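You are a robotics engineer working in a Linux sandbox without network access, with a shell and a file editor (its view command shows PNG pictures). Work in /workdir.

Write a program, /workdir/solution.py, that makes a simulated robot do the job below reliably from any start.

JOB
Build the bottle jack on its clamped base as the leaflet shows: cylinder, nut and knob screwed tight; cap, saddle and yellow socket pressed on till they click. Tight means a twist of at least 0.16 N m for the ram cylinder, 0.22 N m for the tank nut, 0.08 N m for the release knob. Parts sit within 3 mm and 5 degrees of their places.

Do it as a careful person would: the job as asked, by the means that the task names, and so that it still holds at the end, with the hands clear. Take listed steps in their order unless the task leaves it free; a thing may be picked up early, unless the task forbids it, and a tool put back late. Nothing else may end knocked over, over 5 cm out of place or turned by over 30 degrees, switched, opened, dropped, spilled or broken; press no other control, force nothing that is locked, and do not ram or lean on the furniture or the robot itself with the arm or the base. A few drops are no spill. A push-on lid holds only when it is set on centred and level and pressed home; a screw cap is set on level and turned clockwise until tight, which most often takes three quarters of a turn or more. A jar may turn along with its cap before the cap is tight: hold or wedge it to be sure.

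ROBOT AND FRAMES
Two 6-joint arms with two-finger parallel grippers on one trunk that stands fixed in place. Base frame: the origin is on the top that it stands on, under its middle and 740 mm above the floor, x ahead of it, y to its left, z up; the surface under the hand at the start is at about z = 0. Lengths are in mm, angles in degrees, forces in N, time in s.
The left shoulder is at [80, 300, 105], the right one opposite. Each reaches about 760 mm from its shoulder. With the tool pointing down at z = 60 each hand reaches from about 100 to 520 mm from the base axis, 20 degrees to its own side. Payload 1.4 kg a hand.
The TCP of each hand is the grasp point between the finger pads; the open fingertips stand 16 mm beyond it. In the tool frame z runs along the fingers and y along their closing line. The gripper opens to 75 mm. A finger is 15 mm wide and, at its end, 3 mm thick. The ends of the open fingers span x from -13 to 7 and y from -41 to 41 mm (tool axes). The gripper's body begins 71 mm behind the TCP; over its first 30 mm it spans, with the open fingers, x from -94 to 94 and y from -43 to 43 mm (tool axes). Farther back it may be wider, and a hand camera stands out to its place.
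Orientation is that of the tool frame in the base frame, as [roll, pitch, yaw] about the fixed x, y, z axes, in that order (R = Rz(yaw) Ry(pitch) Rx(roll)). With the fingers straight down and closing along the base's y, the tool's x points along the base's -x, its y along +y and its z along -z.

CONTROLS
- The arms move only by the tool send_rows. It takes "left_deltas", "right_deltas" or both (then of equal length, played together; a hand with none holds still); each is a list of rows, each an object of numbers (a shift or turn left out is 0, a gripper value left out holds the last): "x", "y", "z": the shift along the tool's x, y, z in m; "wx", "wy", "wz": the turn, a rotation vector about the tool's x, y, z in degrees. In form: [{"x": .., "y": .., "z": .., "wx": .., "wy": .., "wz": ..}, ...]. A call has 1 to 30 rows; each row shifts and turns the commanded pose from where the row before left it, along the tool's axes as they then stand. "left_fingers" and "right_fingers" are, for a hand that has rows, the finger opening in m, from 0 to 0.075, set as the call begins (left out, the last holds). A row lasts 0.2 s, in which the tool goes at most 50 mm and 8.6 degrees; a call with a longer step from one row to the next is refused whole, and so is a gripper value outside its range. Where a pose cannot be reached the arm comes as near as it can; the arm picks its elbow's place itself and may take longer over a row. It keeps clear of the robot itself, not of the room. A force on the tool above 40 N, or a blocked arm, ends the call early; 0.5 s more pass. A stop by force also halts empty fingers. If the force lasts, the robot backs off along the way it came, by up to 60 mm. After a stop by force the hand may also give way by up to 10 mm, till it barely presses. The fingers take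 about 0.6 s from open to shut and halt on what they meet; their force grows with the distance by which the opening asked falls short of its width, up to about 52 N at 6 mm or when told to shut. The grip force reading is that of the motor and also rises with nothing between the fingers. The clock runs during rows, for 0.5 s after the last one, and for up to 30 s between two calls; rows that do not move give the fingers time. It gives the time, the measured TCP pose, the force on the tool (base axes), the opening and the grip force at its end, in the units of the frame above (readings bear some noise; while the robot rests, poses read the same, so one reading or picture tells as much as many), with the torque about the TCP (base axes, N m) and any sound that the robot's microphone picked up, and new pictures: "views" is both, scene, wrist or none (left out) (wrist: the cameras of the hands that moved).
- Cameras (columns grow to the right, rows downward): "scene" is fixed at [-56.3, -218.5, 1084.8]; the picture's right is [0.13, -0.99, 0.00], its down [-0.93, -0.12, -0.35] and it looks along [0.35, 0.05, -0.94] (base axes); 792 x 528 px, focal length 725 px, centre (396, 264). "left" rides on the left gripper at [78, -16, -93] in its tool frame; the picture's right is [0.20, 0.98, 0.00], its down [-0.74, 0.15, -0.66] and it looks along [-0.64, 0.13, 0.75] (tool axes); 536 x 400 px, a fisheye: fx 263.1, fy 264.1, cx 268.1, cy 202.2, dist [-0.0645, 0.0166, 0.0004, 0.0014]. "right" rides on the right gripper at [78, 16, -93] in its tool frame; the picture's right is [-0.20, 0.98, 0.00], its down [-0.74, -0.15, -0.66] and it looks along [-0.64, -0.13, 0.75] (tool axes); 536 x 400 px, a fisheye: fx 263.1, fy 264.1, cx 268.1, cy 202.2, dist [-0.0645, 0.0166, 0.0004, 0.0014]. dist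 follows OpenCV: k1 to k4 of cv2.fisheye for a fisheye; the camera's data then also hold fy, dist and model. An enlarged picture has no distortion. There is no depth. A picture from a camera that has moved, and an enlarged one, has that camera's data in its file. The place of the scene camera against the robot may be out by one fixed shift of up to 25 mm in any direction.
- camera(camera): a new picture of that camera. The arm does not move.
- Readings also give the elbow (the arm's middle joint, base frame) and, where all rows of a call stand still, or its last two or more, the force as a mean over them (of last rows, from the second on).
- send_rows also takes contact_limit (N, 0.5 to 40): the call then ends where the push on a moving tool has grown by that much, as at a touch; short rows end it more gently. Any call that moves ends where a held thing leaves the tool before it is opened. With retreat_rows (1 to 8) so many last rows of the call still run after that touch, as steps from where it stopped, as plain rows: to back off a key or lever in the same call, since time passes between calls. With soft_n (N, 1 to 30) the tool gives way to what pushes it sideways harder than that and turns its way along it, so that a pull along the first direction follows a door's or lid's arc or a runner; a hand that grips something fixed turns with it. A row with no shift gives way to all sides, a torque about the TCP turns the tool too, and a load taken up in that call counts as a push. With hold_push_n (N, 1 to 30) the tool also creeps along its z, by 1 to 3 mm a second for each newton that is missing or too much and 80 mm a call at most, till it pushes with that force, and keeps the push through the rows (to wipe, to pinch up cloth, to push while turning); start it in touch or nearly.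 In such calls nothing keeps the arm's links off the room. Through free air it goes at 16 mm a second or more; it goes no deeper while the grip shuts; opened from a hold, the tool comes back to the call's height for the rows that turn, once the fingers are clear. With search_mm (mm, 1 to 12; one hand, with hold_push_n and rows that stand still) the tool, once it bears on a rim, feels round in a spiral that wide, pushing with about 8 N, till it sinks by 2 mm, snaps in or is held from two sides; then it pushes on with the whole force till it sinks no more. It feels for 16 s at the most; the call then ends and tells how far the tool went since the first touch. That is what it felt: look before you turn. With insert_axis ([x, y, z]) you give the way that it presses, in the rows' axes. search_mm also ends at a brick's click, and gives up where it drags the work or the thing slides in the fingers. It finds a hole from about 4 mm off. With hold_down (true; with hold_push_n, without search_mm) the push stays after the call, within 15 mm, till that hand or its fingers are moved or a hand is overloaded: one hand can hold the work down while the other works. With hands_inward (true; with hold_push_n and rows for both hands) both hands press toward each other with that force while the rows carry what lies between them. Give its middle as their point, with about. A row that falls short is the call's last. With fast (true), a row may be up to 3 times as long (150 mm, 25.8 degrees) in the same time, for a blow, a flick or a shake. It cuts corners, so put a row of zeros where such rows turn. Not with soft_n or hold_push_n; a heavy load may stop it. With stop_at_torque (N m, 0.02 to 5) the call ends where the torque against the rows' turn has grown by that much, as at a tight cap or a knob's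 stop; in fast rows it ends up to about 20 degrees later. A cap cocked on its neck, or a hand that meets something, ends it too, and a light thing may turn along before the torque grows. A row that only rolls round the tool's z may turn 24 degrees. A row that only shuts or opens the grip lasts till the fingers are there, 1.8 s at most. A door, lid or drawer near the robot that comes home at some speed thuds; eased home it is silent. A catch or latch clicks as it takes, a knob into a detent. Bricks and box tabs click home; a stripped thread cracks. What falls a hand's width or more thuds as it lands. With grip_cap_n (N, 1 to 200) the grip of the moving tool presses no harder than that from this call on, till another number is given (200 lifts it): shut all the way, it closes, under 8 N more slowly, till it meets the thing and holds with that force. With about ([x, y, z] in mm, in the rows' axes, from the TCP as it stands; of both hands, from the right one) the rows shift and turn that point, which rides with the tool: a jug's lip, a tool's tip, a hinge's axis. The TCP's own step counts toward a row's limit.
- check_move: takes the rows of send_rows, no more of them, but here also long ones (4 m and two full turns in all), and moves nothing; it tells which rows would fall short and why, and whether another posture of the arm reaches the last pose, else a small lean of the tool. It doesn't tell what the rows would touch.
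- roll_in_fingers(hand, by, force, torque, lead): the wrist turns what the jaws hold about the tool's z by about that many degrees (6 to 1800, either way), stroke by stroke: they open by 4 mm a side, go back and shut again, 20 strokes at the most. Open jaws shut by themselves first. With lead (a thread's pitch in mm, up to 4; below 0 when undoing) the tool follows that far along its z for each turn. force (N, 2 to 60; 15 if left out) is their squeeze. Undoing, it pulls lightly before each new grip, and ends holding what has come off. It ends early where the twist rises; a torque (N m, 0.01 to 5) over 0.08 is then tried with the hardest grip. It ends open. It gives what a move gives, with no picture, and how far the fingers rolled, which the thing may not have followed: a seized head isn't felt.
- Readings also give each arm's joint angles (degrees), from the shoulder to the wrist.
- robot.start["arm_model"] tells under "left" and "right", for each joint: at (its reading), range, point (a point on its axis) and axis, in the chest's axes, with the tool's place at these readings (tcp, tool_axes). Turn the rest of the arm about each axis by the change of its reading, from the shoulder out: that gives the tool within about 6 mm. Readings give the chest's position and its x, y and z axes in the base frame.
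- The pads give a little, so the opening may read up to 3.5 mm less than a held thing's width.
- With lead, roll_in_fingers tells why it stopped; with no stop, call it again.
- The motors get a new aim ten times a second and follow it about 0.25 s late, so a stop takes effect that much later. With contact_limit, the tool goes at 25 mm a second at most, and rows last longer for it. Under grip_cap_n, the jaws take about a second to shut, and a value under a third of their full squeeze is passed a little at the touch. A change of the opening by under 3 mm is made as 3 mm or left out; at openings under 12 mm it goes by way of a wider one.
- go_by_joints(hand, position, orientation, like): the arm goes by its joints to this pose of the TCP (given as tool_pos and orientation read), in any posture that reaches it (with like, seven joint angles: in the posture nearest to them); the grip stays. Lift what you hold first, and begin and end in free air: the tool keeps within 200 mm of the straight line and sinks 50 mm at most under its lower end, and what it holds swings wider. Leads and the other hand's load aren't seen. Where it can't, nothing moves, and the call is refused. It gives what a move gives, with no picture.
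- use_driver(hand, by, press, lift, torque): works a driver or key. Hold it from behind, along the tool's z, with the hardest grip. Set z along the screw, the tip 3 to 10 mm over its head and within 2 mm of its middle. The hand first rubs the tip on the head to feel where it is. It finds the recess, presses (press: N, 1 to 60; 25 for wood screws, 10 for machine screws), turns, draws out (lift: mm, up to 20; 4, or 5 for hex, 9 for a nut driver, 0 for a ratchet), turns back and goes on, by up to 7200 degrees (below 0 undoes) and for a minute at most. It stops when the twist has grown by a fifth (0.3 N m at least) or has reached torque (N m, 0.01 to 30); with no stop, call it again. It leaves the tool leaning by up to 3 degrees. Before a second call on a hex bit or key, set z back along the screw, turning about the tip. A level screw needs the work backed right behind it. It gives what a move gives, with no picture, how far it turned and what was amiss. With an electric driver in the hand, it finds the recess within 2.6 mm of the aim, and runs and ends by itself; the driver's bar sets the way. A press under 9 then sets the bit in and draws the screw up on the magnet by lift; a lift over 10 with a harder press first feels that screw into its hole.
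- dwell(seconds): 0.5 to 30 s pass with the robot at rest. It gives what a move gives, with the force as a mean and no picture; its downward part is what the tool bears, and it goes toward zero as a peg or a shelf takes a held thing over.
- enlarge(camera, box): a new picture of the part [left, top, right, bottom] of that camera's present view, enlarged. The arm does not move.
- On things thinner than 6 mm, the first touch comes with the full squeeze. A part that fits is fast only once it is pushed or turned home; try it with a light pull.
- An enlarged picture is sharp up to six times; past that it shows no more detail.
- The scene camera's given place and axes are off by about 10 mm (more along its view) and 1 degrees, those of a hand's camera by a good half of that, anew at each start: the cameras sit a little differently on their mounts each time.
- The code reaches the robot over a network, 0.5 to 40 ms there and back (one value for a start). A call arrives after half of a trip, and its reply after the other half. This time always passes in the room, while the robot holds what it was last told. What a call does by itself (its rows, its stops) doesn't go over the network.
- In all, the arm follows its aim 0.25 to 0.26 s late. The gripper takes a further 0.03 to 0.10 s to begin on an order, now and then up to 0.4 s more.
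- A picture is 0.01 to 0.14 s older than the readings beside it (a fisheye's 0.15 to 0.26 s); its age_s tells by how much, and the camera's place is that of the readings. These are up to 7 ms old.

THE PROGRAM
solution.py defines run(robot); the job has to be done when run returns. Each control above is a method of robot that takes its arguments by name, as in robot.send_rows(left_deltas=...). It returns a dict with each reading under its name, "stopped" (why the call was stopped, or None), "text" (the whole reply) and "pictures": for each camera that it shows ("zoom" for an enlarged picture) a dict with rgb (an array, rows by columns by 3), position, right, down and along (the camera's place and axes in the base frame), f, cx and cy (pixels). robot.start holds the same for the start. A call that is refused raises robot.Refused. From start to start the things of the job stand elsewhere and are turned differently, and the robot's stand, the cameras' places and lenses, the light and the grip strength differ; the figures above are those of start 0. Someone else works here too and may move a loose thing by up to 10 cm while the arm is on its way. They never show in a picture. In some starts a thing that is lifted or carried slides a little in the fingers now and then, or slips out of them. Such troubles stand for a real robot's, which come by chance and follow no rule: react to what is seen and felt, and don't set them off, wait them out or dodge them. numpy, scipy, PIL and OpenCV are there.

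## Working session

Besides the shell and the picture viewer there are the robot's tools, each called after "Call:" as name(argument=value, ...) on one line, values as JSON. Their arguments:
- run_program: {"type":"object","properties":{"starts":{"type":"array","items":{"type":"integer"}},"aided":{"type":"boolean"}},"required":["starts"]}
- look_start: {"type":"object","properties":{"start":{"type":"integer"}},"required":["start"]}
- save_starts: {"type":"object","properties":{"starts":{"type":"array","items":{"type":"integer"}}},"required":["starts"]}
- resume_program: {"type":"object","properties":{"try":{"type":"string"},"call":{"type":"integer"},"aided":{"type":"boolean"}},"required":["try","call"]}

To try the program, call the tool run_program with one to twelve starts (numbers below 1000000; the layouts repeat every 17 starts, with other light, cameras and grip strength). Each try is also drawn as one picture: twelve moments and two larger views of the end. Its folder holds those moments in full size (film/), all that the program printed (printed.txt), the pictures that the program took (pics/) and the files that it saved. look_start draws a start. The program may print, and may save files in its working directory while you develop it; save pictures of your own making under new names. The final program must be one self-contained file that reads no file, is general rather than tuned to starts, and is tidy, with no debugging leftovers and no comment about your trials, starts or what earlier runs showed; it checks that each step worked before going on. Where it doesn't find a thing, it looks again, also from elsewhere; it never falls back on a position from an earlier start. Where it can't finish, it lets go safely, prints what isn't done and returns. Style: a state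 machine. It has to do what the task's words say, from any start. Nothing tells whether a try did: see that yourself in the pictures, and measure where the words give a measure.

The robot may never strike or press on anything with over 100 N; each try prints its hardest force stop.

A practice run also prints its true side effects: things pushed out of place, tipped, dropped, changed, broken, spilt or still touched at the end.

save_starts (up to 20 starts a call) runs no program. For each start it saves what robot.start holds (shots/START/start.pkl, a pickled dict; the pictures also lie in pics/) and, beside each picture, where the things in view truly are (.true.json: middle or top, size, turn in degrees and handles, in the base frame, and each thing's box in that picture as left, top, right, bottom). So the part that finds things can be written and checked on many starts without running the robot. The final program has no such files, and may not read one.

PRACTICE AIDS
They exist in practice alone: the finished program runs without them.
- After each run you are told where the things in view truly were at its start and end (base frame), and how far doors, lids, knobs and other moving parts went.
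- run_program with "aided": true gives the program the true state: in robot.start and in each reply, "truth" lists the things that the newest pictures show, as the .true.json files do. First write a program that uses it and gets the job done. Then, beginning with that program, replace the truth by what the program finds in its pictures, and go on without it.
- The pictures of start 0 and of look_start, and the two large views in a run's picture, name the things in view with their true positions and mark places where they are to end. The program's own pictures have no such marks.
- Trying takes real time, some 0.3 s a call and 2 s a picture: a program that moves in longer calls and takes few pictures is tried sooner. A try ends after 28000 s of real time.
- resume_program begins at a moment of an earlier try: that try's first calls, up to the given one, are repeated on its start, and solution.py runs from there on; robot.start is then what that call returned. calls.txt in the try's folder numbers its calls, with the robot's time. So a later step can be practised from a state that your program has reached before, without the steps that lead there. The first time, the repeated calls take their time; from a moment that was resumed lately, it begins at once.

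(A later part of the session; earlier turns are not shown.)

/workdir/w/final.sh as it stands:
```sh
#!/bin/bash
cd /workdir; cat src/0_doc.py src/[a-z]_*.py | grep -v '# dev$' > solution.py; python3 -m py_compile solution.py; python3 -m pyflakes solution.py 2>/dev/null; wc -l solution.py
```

```bash
cd /workdir; w/final.sh; sed -n 1,600p solution.py
```

```text
2805 solution.py
"""Builds the bottle jack on its clamped base, in the leaflet's order.

The robot finds the base, calibrates its arms and cameras against it, and finds
the parts by fitting their shapes to enlarged pictures. Each part is then taken,
carried to its seat, screwed tight or pressed till it clicks, and checked by eye.
`Job`, at the end of this file, is the state machine that leads through the steps.
"""
import collections
import contextlib
import dataclasses
import functools
import itertools
import math
import re

import cv2
import numpy as np
from scipy.spatial import ConvexHull
from scipy.spatial.distance import cdist
from scipy.spatial.transform import Rotation

EX, EY, EZ = np.eye(3)
HANDS = ("left", "right")


# ---------------------------------------------------------------------------
# Poses (4 x 4 matrices, mm) and twists (shift in mm, then turn in degrees)
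# ---------------------------------------------------------------------------

def unit(v):
    v = np.asarray(v, float)
    return v / np.maximum(np.linalg.norm(v, axis=-1, keepdims=True), 1e-12)


def norm(v):
    return float(np.linalg.norm(v))


def rot(vector_deg):
    return cv2.Rodrigues(np.radians(np.asarray(vector_deg, float)))[0]


def rotvec(R):
    return Rotation.from_matrix(R[:3, :3]).as_rotvec(degrees=True)


def pose(p=(0, 0, 0), R=None):
    T = np.eye(4)
    T[:3, 3] = p
    if R is not None:
        T[:3, :3] = R
    return T


def spin(degrees):
    return pose(R=rot(EZ * degrees))


def inv(T):
    return pose(-T[:3, :3].T @ T[:3, 3], T[:3, :3].T)


def apply(T, X):
    return np.asarray(X, float) @ T[:3, :3].T + T[:3, 3]


def shifted(T, d):
    return pose(T[:3, 3] + d, T[:3, :3])


def twisted(T, twist):
    """T shifted, and turned about its own origin, along the parent's axes."""
    return pose(T[:3, 3] + twist[:3], rot(twist[3:]) @ T[:3, :3])


def twist_between(A, B):
    return np.r_[B[:3, 3] - A[:3, 3], rotvec(B[:3, :3] @ A[:3, :3].T)]


def angle_between(a, b):
    return math.degrees(math.acos(float(np.clip(unit(a) @ unit(b), -1, 1))))


def tilt_of(T):
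    return angle_between(T[:3, 2], EZ)


def swing(a, b):
    """The shortest turn that takes direction a to direction b."""
    axis = np.cross(a, b)
    if norm(axis) < 1e-9:
        axis = np.cross(a, EX if abs(a[0]) < 0.9 else EY)
    return rot(unit(axis) * angle_between(a, b))


def heading(v):
    return math.degrees(math.atan2(v[1], v[0]))


def wrap(degrees):
    return (degrees + 180.0) % 360.0 - 180.0


def skew(v):
    return np.array([[0, -v[2], v[1]], [v[2], 0, -v[0]], [-v[1], v[0], 0.0]])


# ---------------------------------------------------------------------------
# Solids: a distance field (for sight lines and clearance) and their edges
# ---------------------------------------------------------------------------

def edge_rows(points, tangents, roundness=0.0):
    """Edge samples: point, tangent, and the radius of the surface around it."""
    points = np.atleast_2d(points)
    rows = np.zeros((len(points), 7))
    rows[:, :3], rows[:, 3:6], rows[:, 6] = points, tangents, roundness
    return np.vstack([rows, rows * [1, 1, 1, 1, 1, 1, -1]]) if roundness else rows


def line_edges(a, b, roundness=0.0, step=2.5):
    a, b = np.asarray(a, float), np.asarray(b, float)
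    n = max(1, int(round(norm(b - a) / step)))
    return edge_rows(a + np.outer((np.arange(n) + 0.5) / n, b - a), unit(b - a), roundness)


def circle_edges(r, z, at=(0, 0), start=0.0, sweep=360.0, roundness=0.0):
    n = max(3, int((20 + 1.6 * round(r)) * sweep / 360))
    a = np.radians(start + sweep * (np.arange(n) + 0.5) / n)
    c, s = np.cos(a), np.sin(a)
    return edge_rows(np.c_[at[0] + r * c, at[1] + r * s, np.full(n, z)], np.c_[-s, c, 0 * c], roundness)


class Round:
    """An upright cylinder, cone or tube."""

    def __init__(self, z0, z1, r, top=None, bore=0.0, at=(0, 0), frame=None):
        self.z0, self.z1, self.r0, self.r1 = z0, z1, r, r if top is None else top
        self.bore, self.at, self.frame = bore, at, frame

    def distance(self, X):
        r = np.hypot(X[..., 0] - self.at[0], X[..., 1] - self.at[1])
        z = X[..., 2]
        side = r - self.r0
        if self.r1 != self.r0:
            side = side - (self.r1 - self.r0) * np.clip((z - self.z0) / (self.z1 - self.z0), 0, 1)
        if self.bore:
            side = np.maximum(side, self.bore - r)
        return extruded(side, z, self.z0, self.z1)

    def blocks(self, X, D, margin):
        t0, t1 = between_heights(X, D, self.z0 - margin, self.z1 + margin)
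        P, D = X[:, :2] - self.at, D[:, :2]
        nearest = np.clip(-(P * D).sum(1) / ((D * D).sum(1) + 1e-9), t0, t1)
        hit = (t0 < t1) & (np.hypot(*(P + nearest[:, None] * D).T) < min(self.r0, self.r1) + margin)
        return hit & leaves_bore(P, D, t0, t1, self.bore - margin) if self.bore else hit

    def edges(self):
        rows = [circle_edges(self.r0, self.z0, self.at), circle_edges(self.r1, self.z1, self.at)]
        if self.bore:
            rows += [circle_edges(self.bore, z, self.at) for z in (self.z0, self.z1)]
        if self.r0 == self.r1:
            step = 2.5 if self.z1 - self.z0 > 30 else 1.2
            rows.append(line_edges((*self.at, self.z0), (*self.at, self.z1), self.r0, step))
        return np.vstack(rows)


class Hull:
    """A convex solid on these corners, with edges between the listed pairs, and perhaps a bore along z."""

    def __init__(self, corners, lines=(), bore=0.0, frame=None):
        self.corners, self.lines, self.bore, self.frame = np.array(corners, float), lines, bore, frame
        planes = np.unique(np.round(ConvexHull(self.corners).equations, 5), axis=0)
        self.normals, self.offsets = planes[:, :3].T, -planes[:, 3]

    def distance(self, X):
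        d = (X @ self.normals - self.offsets).max(-1)
        return np.maximum(d, self.bore - np.hypot(X[..., 0], X[..., 1])) if self.bore else d

    def blocks(self, X, D, margin):
        rate = D @ self.normals + 1e-12
        t = (self.offsets + margin - X @ self.normals) / rate
        t0, t1 = np.where(rate < 0, t, 0).max(1).clip(0, 2), np.where(rate > 0, t, 1).min(1).clip(-1, 1)
        return (t0 < t1) & leaves_bore(X[:, :2], D[:, :2], t0, t1, self.bore - margin) if self.bore else t0 < t1

    def edges(self):
        rows = [line_edges(self.corners[a], self.corners[b]) for a, b in self.lines]
        if self.bore:
            rows.append(circle_edges(self.bore, self.corners[:, 2].max()))
        return np.vstack(rows + [np.zeros((0, 7))])


def prism(outline, z0, z1, smooth=False, **more):
    n = len(outline)
    lines = [(k + level, (k + 1) % n + level) for k in range(n) for level in (0, n)]
    lines += [] if smooth else [(k, k + n) for k in range(n)]
    return Hull([(*xy, z) for z in (z0, z1) for xy in outline], lines, **more)


def box(x0, x1, y0, y1, z0, z1, **more):
    return prism([(x0, y0), (x1, y0), (x1, y1), (x0, y1)], z0, z1, **more)


def rounded(x0, x1, y0, y1, r):
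    """The outline of a rectangle with rounded corners."""
    centres = ((x1 - r, y1 - r), (x0 + r, y1 - r), (x0 + r, y0 + r), (x1 - r, y0 + r))
    return [(x + r * math.cos(a), y + r * math.sin(a)) for k, (x, y) in enumerate(centres)
            for a in np.linspace(k, k + 1, 7 if r > 8 else 4) * math.pi / 2]


def extruded(side, z, z0, z1):
    ends = np.maximum(z0 - z, z - z1)
    return np.hypot(np.maximum(side, 0), np.maximum(ends, 0)) + np.minimum(np.maximum(side, ends), 0)


def between_heights(X, D, z0, z1):
    """The stretch of each line from X to X + D that lies between two heights."""
    rate = D[:, 2] + 1e-12
    a, b = (z0 - X[:, 2]) / rate, (z1 - X[:, 2]) / rate
    return np.maximum(np.minimum(a, b), 0), np.minimum(np.maximum(a, b), 1)


def leaves_bore(P, D, t0, t1, bore):
    return np.maximum(np.hypot(*(P + t0[:, None] * D).T), np.hypot(*(P + t1[:, None] * D).T)) > bore


def hexagon(across_flats, at=(0, 0), start=0.0):
    a = np.radians(start + 60 * np.arange(6))
    return np.c_[np.cos(a), np.sin(a)] * across_flats / math.sqrt(3) + at


class Shape:
    """A rigid thing made of solids, of which the first `plain` do not have the thing's colour.

    A `glossy` one mirrors what is behind it along its rim, so its width in a picture tells nothing.
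    `ring` is the colour of a rod's sealing ring, which marks its foot.
    """

    def __init__(self, *solids, plain=0, glossy=False, ring=None):
        self.solids = [(s, None if s.frame is None else inv(s.frame)) for s in solids]
        self.plain, self.glossy, self.ring, self.last_view = plain, glossy, ring, None
        rows = []
        for solid in solids:
            e = solid.edges()
            if solid.frame is not None:
                e[:, :3], e[:, 3:6] = apply(solid.frame, e[:, :3]), e[:, 3:6] @ solid.frame[:3, :3].T
            rows.append(e)
        self.rows, coloured = np.vstack(rows), np.vstack(rows[plain:])[:, :3]
        self.heart = (coloured.min(0) + coloured.max(0)) / 2
        reach = np.abs(self.rows[:, 6:]) * np.sqrt(np.maximum(1 - self.rows[:, 3:6] ** 2, 0))
        points = np.vstack([self.rows[:, :3] - reach, self.rows[:, :3] + reach]
                           + [s.corners for s in solids if isinstance(s, Hull) and s.frame is None])
        self.low, self.high = points.min(0), points.max(0)
        self.middle, self.radius = (self.low + self.high) / 2, norm(self.high - self.low) / 2
        self.corners = np.array([[(self.low, self.high)[k >> i & 1][i] for i in range(3)] for k in range(8)])

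    def distance(self, X, within=1.0):
        """Signed distance of points in the shape's frame; exact up to `within`."""
        d = np.maximum(self.low - X, X - self.high).max(-1)
        near = d < within
        if near.any():
            Y = X[near]
            d[near] = np.min([s.distance(Y if back is None else apply(back, Y)) for s, back in self.solids], 0)
        return d

    def hides(self, X, eye, margin=-0.12, first=0):
        """Which of these points the shape covers from the eye."""
        hit, D = np.zeros(len(X), bool), eye - X
        for solid, back in self.solids[first:]:
            hit |= solid.blocks(*((X, D) if back is None else (apply(back, X), D @ back[:3, :3].T)), margin)
        return hit

    def outline(self, eye):
        """Points and tangents of all edges, as they appear from the eye."""
        X, T, r = self.rows[:, :3], self.rows[:, 3:6], self.rows[:, 6:]
        to_eye = eye - X
        to_eye -= T * (to_eye * T).sum(1, keepdims=True)
        far = np.maximum(np.linalg.norm(to_eye, axis=1, keepdims=True), np.abs(r) + 1e-6)
        s = np.abs(r) / far
        return X + (r * np.sqrt(1 - s * s) * np.cross(T, to_eye) + np.abs(r) * s * to_eye) / far, T

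    def visible_edges(self, eye):
        X, T = self.outline(eye)
        if self.last_view is None or norm(eye - self.last_view[0]) > 0.015 * norm(eye - self.middle):
            self.last_view = eye, ~self.hides(X, eye) & (self.distance(X) > -0.12)
        return X[self.last_view[1]], T[self.last_view[1]]


# ---------------------------------------------------------------------------
# Pictures, and fitting a shape's edges to them
# ---------------------------------------------------------------------------

CELLS = 12      # silhouette cells to a shape's radius
FAR = 4000.0
UNSEEN = np.float32(0.4)
TABLE_TINT = (-0.15, -0.12)     # the logarithms of its red and blue against its green


def ramp(x, low, high):
    return np.clip((x - low) / (high - low), 0, 1)


def colour_cast(rgb):
    """How far a camera's colours are off, as logarithms, judged by the table: the greenest of the large plain surfaces."""
    smooth = cv2.blur(rgb.astype(np.float32), (5, 5))[::9, ::9].reshape(-1, 3)
    logs = np.log(smooth[smooth.mean(1) >= 0.35 * np.percentile(smooth.mean(1), 75)] + 6)
    tints = logs[:, ::2] - logs[:, 1:2] - TABLE_TINT
    support = np.exp(-cdist(tints[::5], tints, "sqeuclidean") / 0.045 ** 2)
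    likely = np.exp(-8 * tints[::5].sum(1)) * (np.abs(tints[::5]).max(1) < 0.35)
    table = support[(support.sum(1) * likely).argmax()] > 0.05
    return np.float32(np.insert(np.median(tints[table], 0), 1, 0) + min(np.median(logs[table]) - math.log(86), 0))


class Picture:
    """An undistorted picture; points are given in its camera's frame."""

    def __init__(self, data, sharpest, cast):
        scale = max(0.5, min(1.0, math.ceil(8 * min(sharpest / data["f"], 1)) / 8))
        self.rgb = cv2.resize(np.ascontiguousarray(data["rgb"]), None, fx=scale, fy=scale, interpolation=cv2.INTER_AREA)
        self.f, self.centre = scale * data["f"], scale * np.array([data["cx"], data["cy"]]) - 0.5
        self.size = np.array(self.rgb.shape[1::-1])
        self.told, self.cast = camera_pose(data), cast
        self.tone = cv2.GaussianBlur(np.sqrt(self.rgb.astype(np.float32) + 12) * 20, (0, 0), 0.8)
        self.maps = {}
        self.grain = max(0.25, float(np.median(np.linalg.norm(np.diff(self.tone[::4], axis=1), axis=2))))

    def project(self, X):
        return self.centre + self.f * X[..., :2] / np.maximum(X[..., 2:], 1.0)

    def ray(self, uv):
        xy = (np.asarray(uv, float) - self.centre) / self.f
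        return unit(np.concatenate([xy, np.ones_like(xy[..., :1])], -1))

    def contains(self, uv, border=3):
        return ((uv >= border) & (uv <= self.size - 1 - border)).all(-1)

    def colours(self):
        """How far each pixel shows each colour, from 0 to 1. Green is the table."""
        smooth = (cv2.GaussianBlur(self.rgb.astype(np.float32), (0, 0), 0.8) + 6) / np.exp(self.cast)
        (r, g, b), light = np.log(smooth).transpose(2, 0, 1), smooth.mean(2) - 6
        green = ramp(2 * g - r - b, 0.07, 0.15) * ramp(g - r, -0.02, 0.04) * ramp(light, 25, 45)
        table = green > 0.8
        if table.mean() > 0.1:
            r, b = (tone + np.median((g - tone)[table]) + tint for tone, tint in zip((r, b), TABLE_TINT))
            light /= np.median(light[table])
        else:
            light /= 110
        red, plain = ramp(r - g, 0.5, 0.75), ramp(r - b, 0.6, 0.4)
        tan = ramp(r - g, 0.03, 0.1) * ramp(r - b, 0.2, 0.32) * ramp(g - b, 1.3, 1.0) * (1 - red)
        return {"green": green, "any": 1 - green, "red": red, "yellow": ramp(g - b, 0.65, 0.95) * (1 - red), "tan": tan,
                "pale": np.maximum(tan, plain * (1 - green) * ramp(light, 0.9, 1.2)),
                "black": plain * np.maximum((1 - green) * ramp(light, 1.4, 1.15), ramp(light, 0.5, 0.35)),
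                "steel": plain * np.maximum(1 - green, ramp(light, 0.8, 0.6)),
                "white": ramp(r - b, 0.36, 0.22) * ramp(light, 1.2, 1.45),
                "blue": ramp(b - r, 0.6, 1.1), "dark": ramp(light, 0.5, 0.3)}

    def edge_normals(self, X, T):
        along = unit(self.project(X + 0.1 * T) - self.project(X))
        return along[..., ::-1] * (-1, 1)

    def edge_profiles(self, uv, normals, reach):
        """How clearly an edge runs across each normal, from -reach to reach pixels (0 to 1), and its slope."""
        steps = np.arange(-reach - 1, reach + 2)
        along = np.c_[normals[:, 1], -normals[:, 0]]
        lines = []
        for side in (-2.0, 0.0, 2.0):
            at = (uv[:, None] + steps[:, None] * normals[:, None] + side * along[:, None]).astype(np.float32)
            lines.append(cv2.remap(self.tone, at, None, cv2.INTER_LINEAR, borderMode=cv2.BORDER_REPLICATE))
        mean = sum(lines) / 3
        across = np.linalg.norm(mean[:, 2:] - mean[:, :-2], axis=2) / 2
        lengthwise = np.linalg.norm(lines[2] - lines[0], axis=2)[:, 1:-1] / 4
        return across ** 2 / (across ** 2 + 6 * lengthwise ** 2 + (1.6 * self.grain) ** 2), across

    def nearest_edges(self, uv, normals, spread):
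        """Offset along each normal to the likeliest edge, and how clear that edge is."""
        reach = int(2.5 * spread + 2)
        clear, slope = self.edge_profiles(uv, normals, reach)
        steps = np.arange(-reach + 1, reach)
        before, here, after = slope[:, :-2], slope[:, 1:-1], slope[:, 2:]
        worth = clear[:, 1:-1] * here ** 0.5 * np.exp(-0.5 * (steps / (spread + 0.7)) ** 2)
        worth *= (here >= before) & (here > after)
        i, k = np.arange(len(uv)), worth.argmax(1)
        bend = np.minimum(before[i, k] - 2 * here[i, k] + after[i, k], -1e-6)
        offset = steps[k] + np.clip(0.5 * (before[i, k] - after[i, k]) / bend, -0.5, 0.5)
        return offset, np.where(worth[i, k] > 0, clear[i, k + 1], 0.0)

    def direction_maps(self, shrink):
        """For each of twelve directions, a small map of how clearly an edge faces that way."""
        if shrink not in self.maps:
            w, h = self.size // shrink
            small = cv2.resize(self.tone[:h * shrink, :w * shrink], (w, h), interpolation=cv2.INTER_AREA)
            gx, gy = (cv2.Sobel(small, -1, *d, scale=0.125) for d in ((1, 0), (0, 1)))
            xx, xy, yy = (gx * gx).sum(2), (gx * gy).sum(2), (gy * gy).sum(2)
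            energy = xx + yy + 2.5 ** 2 + self.grain ** 2
            maps = []
            for a in np.arange(12) * math.pi / 6:
                facing = np.maximum((xx - yy) * math.cos(a) + 2 * xy * math.sin(a), 0) / energy
                m = (facing * facing / np.maximum((xx + yy) / energy, 1e-3)).astype(np.float32)
                maps.append(cv2.GaussianBlur(m, (0, 0), 0.7))
            busy = cv2.GaussianBlur(sum(maps) / 12, (0, 0), 2.5)
            self.maps[shrink] = np.array(maps) - 0.7 * busy
        return self.maps[shrink]

    @staticmethod
    def map_cells(uv, normals, shrink):
        """Direction, row and column of these samples in the direction maps."""
        cells = np.round((uv + 0.5) / shrink - 0.5).astype(int)
        facing = np.round(np.arctan2(normals[..., 1], normals[..., 0]) * 12 / math.pi).astype(int) % 12
        return facing, cells[..., 1], cells[..., 0]

    def shift_scores(self, uv, normals, shrink, reach):
        """Mean edge support of these samples for every shift within reach (in shrunk pixels)."""
        n = 2 * reach + 1
        maps, total = np.pad(self.direction_maps(shrink), ((0, 0), (n, n), (n, n))), np.zeros((n, n), np.float32)
        for k, v, u in zip(*self.map_cells(uv + shrink * (reach + 1), normals, shrink)):
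            if 0 <= u <= maps.shape[2] - n and 0 <= v <= maps.shape[1] - n:
                total += maps[k, v:v + n, u:u + n]
        return total / max(len(uv), 1)


def camera_pose(data):
    U, _, V = np.linalg.svd(np.column_stack([data["right"], data["down"], data["along"]]))
    return pose(data["position"], U @ V)


class Fit:
    """A shape's pose in a picture's camera frame, refined on the picture's edges.

    `guess` and `cov` are the prior. `hidden(X)` tells which points other things cover, and
    `alike(X)` which of them things of the same colour cover. `score` tells how well the edges
    agree, `tint` how much of the outline has the colour, `fill` that less how much of its fringe
    has it, and `share` how much is in view.
    """

    def __init__(self, picture, shape, guess, cov, hidden=None, colour=None, alike=None):
        self.picture, self.shape, self.guess = picture, shape, guess
        self.hidden, self.colour, self.alike = hidden, colour, alike
        self.prior = np.linalg.inv(cov)
        self.T, self.info, self.pull = guess, np.zeros((6, 6)), np.zeros(6)
        self.score, self.tint, self.fill, self.share = 0.0, 0.0, 0.0, 0.0
        self.middle = apply(guess, shape.middle)
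        self.extent = picture.f * shape.radius / max(self.middle[2], 30)
        self.shrink = int(np.clip(self.extent / 35, 1, 5))
        J = self.jacobian(np.array([self.middle] * 2), np.eye(2), guess)
        self.scatter = J @ cov @ J.T + 0.01 * np.eye(2)
        self.gain = cov @ J.T @ np.linalg.inv(self.scatter)

    def samples(self, T, covered=True):
        X, tangents = self.shape.visible_edges(inv(T)[:3, 3])
        X, tangents = apply(T, X), tangents @ T[:3, :3].T
        keep = (X[:, 2] > 15) & (np.abs((unit(X) * tangents).sum(1)) < 0.985)
        if covered:
            keep &= self.picture.contains(self.picture.project(X))
            if self.hidden and keep.any():
                keep[keep] = ~self.hidden(X[keep])
            self.share = float(keep.mean()) if len(keep) else 0.0
        return X[keep], self.picture.edge_normals(X[keep], tangents[keep])

    def jacobian(self, X, normals, T):
        if self.shape.glossy:
            X = apply(T, apply(inv(T), X) * EZ)
        g = np.c_[normals, -(normals * X[:, :2]).sum(1) / X[:, 2]] * (self.picture.f / X[:, 2:])
        return np.c_[g, np.radians(np.cross(X - T[:3, 3], g))]

    def solve(self, J, offsets, weights, T):
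        info = (J.T * weights) @ J
        pull = (J.T * weights) @ offsets
        return np.linalg.solve(info + self.prior, pull - self.prior @ twist_between(self.guess, T)), info, pull

    def refine(self, spreads=(4, 2.5, 1.5, 1, 0.8)):
        for spread in spreads:
            X, normals = self.samples(self.T)
            if len(X) < 12:
                self.score = 0.0
                return self
            offsets, clear = self.picture.nearest_edges(self.picture.project(X), normals, spread)
            J, left = self.jacobian(X, normals, self.T), offsets
            trust = 1 / (0.6 ** 2 + 0.07 ** 2 * len(X))
            for width in (1.5, 0.9, 0.6, 0.45):
                agree = clear / (1 + (left / (width * spread + 0.5)) ** 2) ** 2
                step, self.info, pull = self.solve(J, offsets, agree * trust, self.T)
                left = offsets - J @ step
            self.T, self.pull = twisted(self.T, step), pull - self.info @ step
            self.score = float(np.mean(clear * np.exp(-0.5 * (left / 1.3) ** 2)))
        return self

    def shifts(self, step, limit):
        """The grid of pixel shifts that the prior allows, and how unlikely each is."""
        cov = self.scatter + step ** 2 * np.eye(2)
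        reach = int(min(3.2 * math.sqrt(cov.diagonal().max()) / step, limit))
        shifts = step * np.stack(np.meshgrid(*[np.arange(-reach, reach + 1)] * 2), -1)
        return shifts, 0.008 * ((shifts @ np.linalg.inv(cov)) * shifts).sum(-1)

    def edge_starts(self, variants, count):
        """The likeliest poses, each with its score, found by sliding the edges of each variant over the picture."""
        (shifts, unlikely), found = self.shifts(self.shrink, 260 / self.shrink), []
        for T in variants:
            X, normals = self.samples(T, covered=len(shifts) < 30)
            if len(X) < 12:
                continue
            X, normals = X[::len(X) // 250 + 1], normals[::len(X) // 250 + 1]
            scores = self.picture.shift_scores(self.picture.project(X), normals, self.shrink, len(shifts) // 2) - unlikely
            peaks = np.argwhere(scores >= cv2.dilate(scores, np.ones((5, 5))))
            for v, u in peaks[np.argsort(-scores[tuple(peaks.T)])[:count]]:
                found.append((scores[v, u], twisted(T, self.gain @ shifts[v, u])))
        found.sort(key=lambda f: -f[0])
        return [(score, T) for score, T in found[:count] if score > 0.75 * found[0][0]]

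    def window(self):
        """A coarse grid of sight lines around the guess, and how far each shows the thing's colour."""
        picture, step = self.picture, self.extent / CELLS
        half = len(self.shifts(step, 3 * CELLS)[0]) // 2 + 18
        uv = picture.project(self.middle) + step * np.stack(np.meshgrid(*[np.arange(-half, half + 1)] * 2), -1)
        colour = cv2.blur(picture.colours[self.colour], (int(step / 2) | 1,) * 2)
        colour, rays = cv2.remap(colour, uv.astype(np.float32), None, cv2.INTER_LINEAR), picture.ray(uv)
        flat = rays.reshape(-1, 3)
        unseen = (self.hidden(flat * norm(self.middle)) | self.alike(flat * FAR)).reshape(colour.shape)
        return rays, np.where(unseen | ~picture.contains(uv, 0), UNSEEN, colour)

    def in_sight(self):
        """The share of the silhouette and its fringe whose colour can be judged."""
        return float((np.abs(self.stencil(self.T, self.window[0])) * (self.window[1] != UNSEEN)).sum() / 2)

    def stencil(self, T, rays):
        """Weights that average over the shape's silhouette, less the average over its fringe."""
        X, eye = apply(inv(T), FAR * rays.reshape(-1, 3)), inv(T)[:3, 3]
        inside = self.shape.hides(X, eye, 0, self.shape.plain).reshape(rays.shape[:2]).astype(np.float32)
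        whole = self.shape.hides(X, eye, 0).reshape(inside.shape) if self.shape.plain else inside > 0
        fringe = cv2.dilate(inside, cv2.getStructuringElement(cv2.MORPH_ELLIPSE, (5, 5))) * ~whole
        return inside / max(inside.sum(), 1) - fringe / max(fringe.sum(), 1)

    def table_within(self):
        """The share of the whole silhouette in which the bare table shows."""
        X = FAR * self.window[0].reshape(-1, 3)
        uv = self.picture.project(X[self.shape.hides(apply(inv(self.T), X), inv(self.T)[:3, 3], 0)])
        u, v = np.round(uv[self.picture.contains(uv)]).astype(int).T
        return float(self.picture.colours["green"][v, u].sum() / max(len(uv), 1))

    def ring_shown(self):
        """How clearly a rod's ring shows where it should, from -0.5 to 0.5; 0 if that place is out of sight."""
        facing = unit(inv(self.T)[:3, 3] * (1, 1, 0)) * self.shape.high[0]
        X = apply(self.T, facing + np.outer((3.5, 4.5, 5.5, 8, 9.5, 11), EZ))
        uv = self.picture.project(X)
        if not self.shape.ring or self.hidden(X).any() or not self.picture.contains(uv).all():
            return 0.0
        u, v = np.round(uv).astype(int).T
        ring, beside = self.picture.colours[self.shape.ring][v, u].reshape(2, -1).mean(1)
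        return max(ring - beside, 0) - 0.5

    def colour_starts(self, variants):
        """For each variant, how well and where its silhouette fits the colour best; the best first."""
        (rays, colour), found = self.window, []
        shifts, unlikely = self.shifts(self.extent / CELLS, 3 * CELLS)
        reach = len(shifts) // 2
        for T in variants:
            scores = cv2.matchTemplate(colour, self.stencil(T, rays[reach:-reach, reach:-reach]), cv2.TM_CCORR) - unlikely
            found.append((float(scores.max()), twisted(T, self.gain @ shifts.reshape(-1, 2)[scores.argmax()])))
        return sorted(found, key=lambda f: -f[0])

    def merit(self):
        if self.colour:
            weighed = self.stencil(self.T, self.window[0]) * self.window[1]
            self.tint, self.fill = float(weighed[weighed > 0].sum()), float(weighed.sum())
        if self.shape.plain:
            self.fill -= 2 * max(self.table_within() - 0.08, 0)
        off = twist_between(self.guess, self.T)
        return self.score * min(1.0, 0.6 + self.share) + 0.6 * self.fill + 0.3 * self.ring_shown() - 0.003 * off @ self.prior @ off

    def search(self, variants=None, count=3):
        """The best of the fits from several starts."""
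        variants, shrink, fits = variants or [self.guess], self.shrink, []
        starts = [T for _, T in self.edge_starts(variants, count)] + variants[:count > 1]
        if self.colour:
            starts += [T for score, T in self.colour_starts(variants)[:1] if score > 0.4]
        for self.T in starts:
            self.refine([2.0 * shrink, 1.3 * shrink, 0.8 * shrink + 0.5, 0.4 * shrink + 0.6])
            fits.append((self.merit(), self.T))
        if fits:
            self.T = max(fits, key=lambda fit: fit[0])[1]
            self.refine((1.5, 1, 0.8)).merit()
        return self

    def good(self):
        coloured = self.colour in (None, "steel", "white") or self.tint > 0.15
        return coloured and self.share > 0.15 and self.score > (0.3 if self.fill > 0.7 else 0.42)


def spreads(*sigmas):
    return np.diag(np.square(np.array(sigmas, float)))


# ---------------------------------------------------------------------------
# Arm kinematics. Joint angles are zero with the upper arm upright, the forearm
# ahead and the fingers down; both arms turn about the same axes.
# ---------------------------------------------------------------------------

ARM_FOOT = {"left": np.array([60.0, 300.0, 0.0]), "right": np.array([60.0, -300.0, 0.0])}
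JOINT_POINTS = np.array([(0, 0, 64.1), (20, 0, 105), (20, 0, 369), (265, 0, 429), (265, 0, 355), (265, 0, 319.75)])
JOINT_AXES = np.array([EZ, EY, EY, EY, EX, EZ])
```

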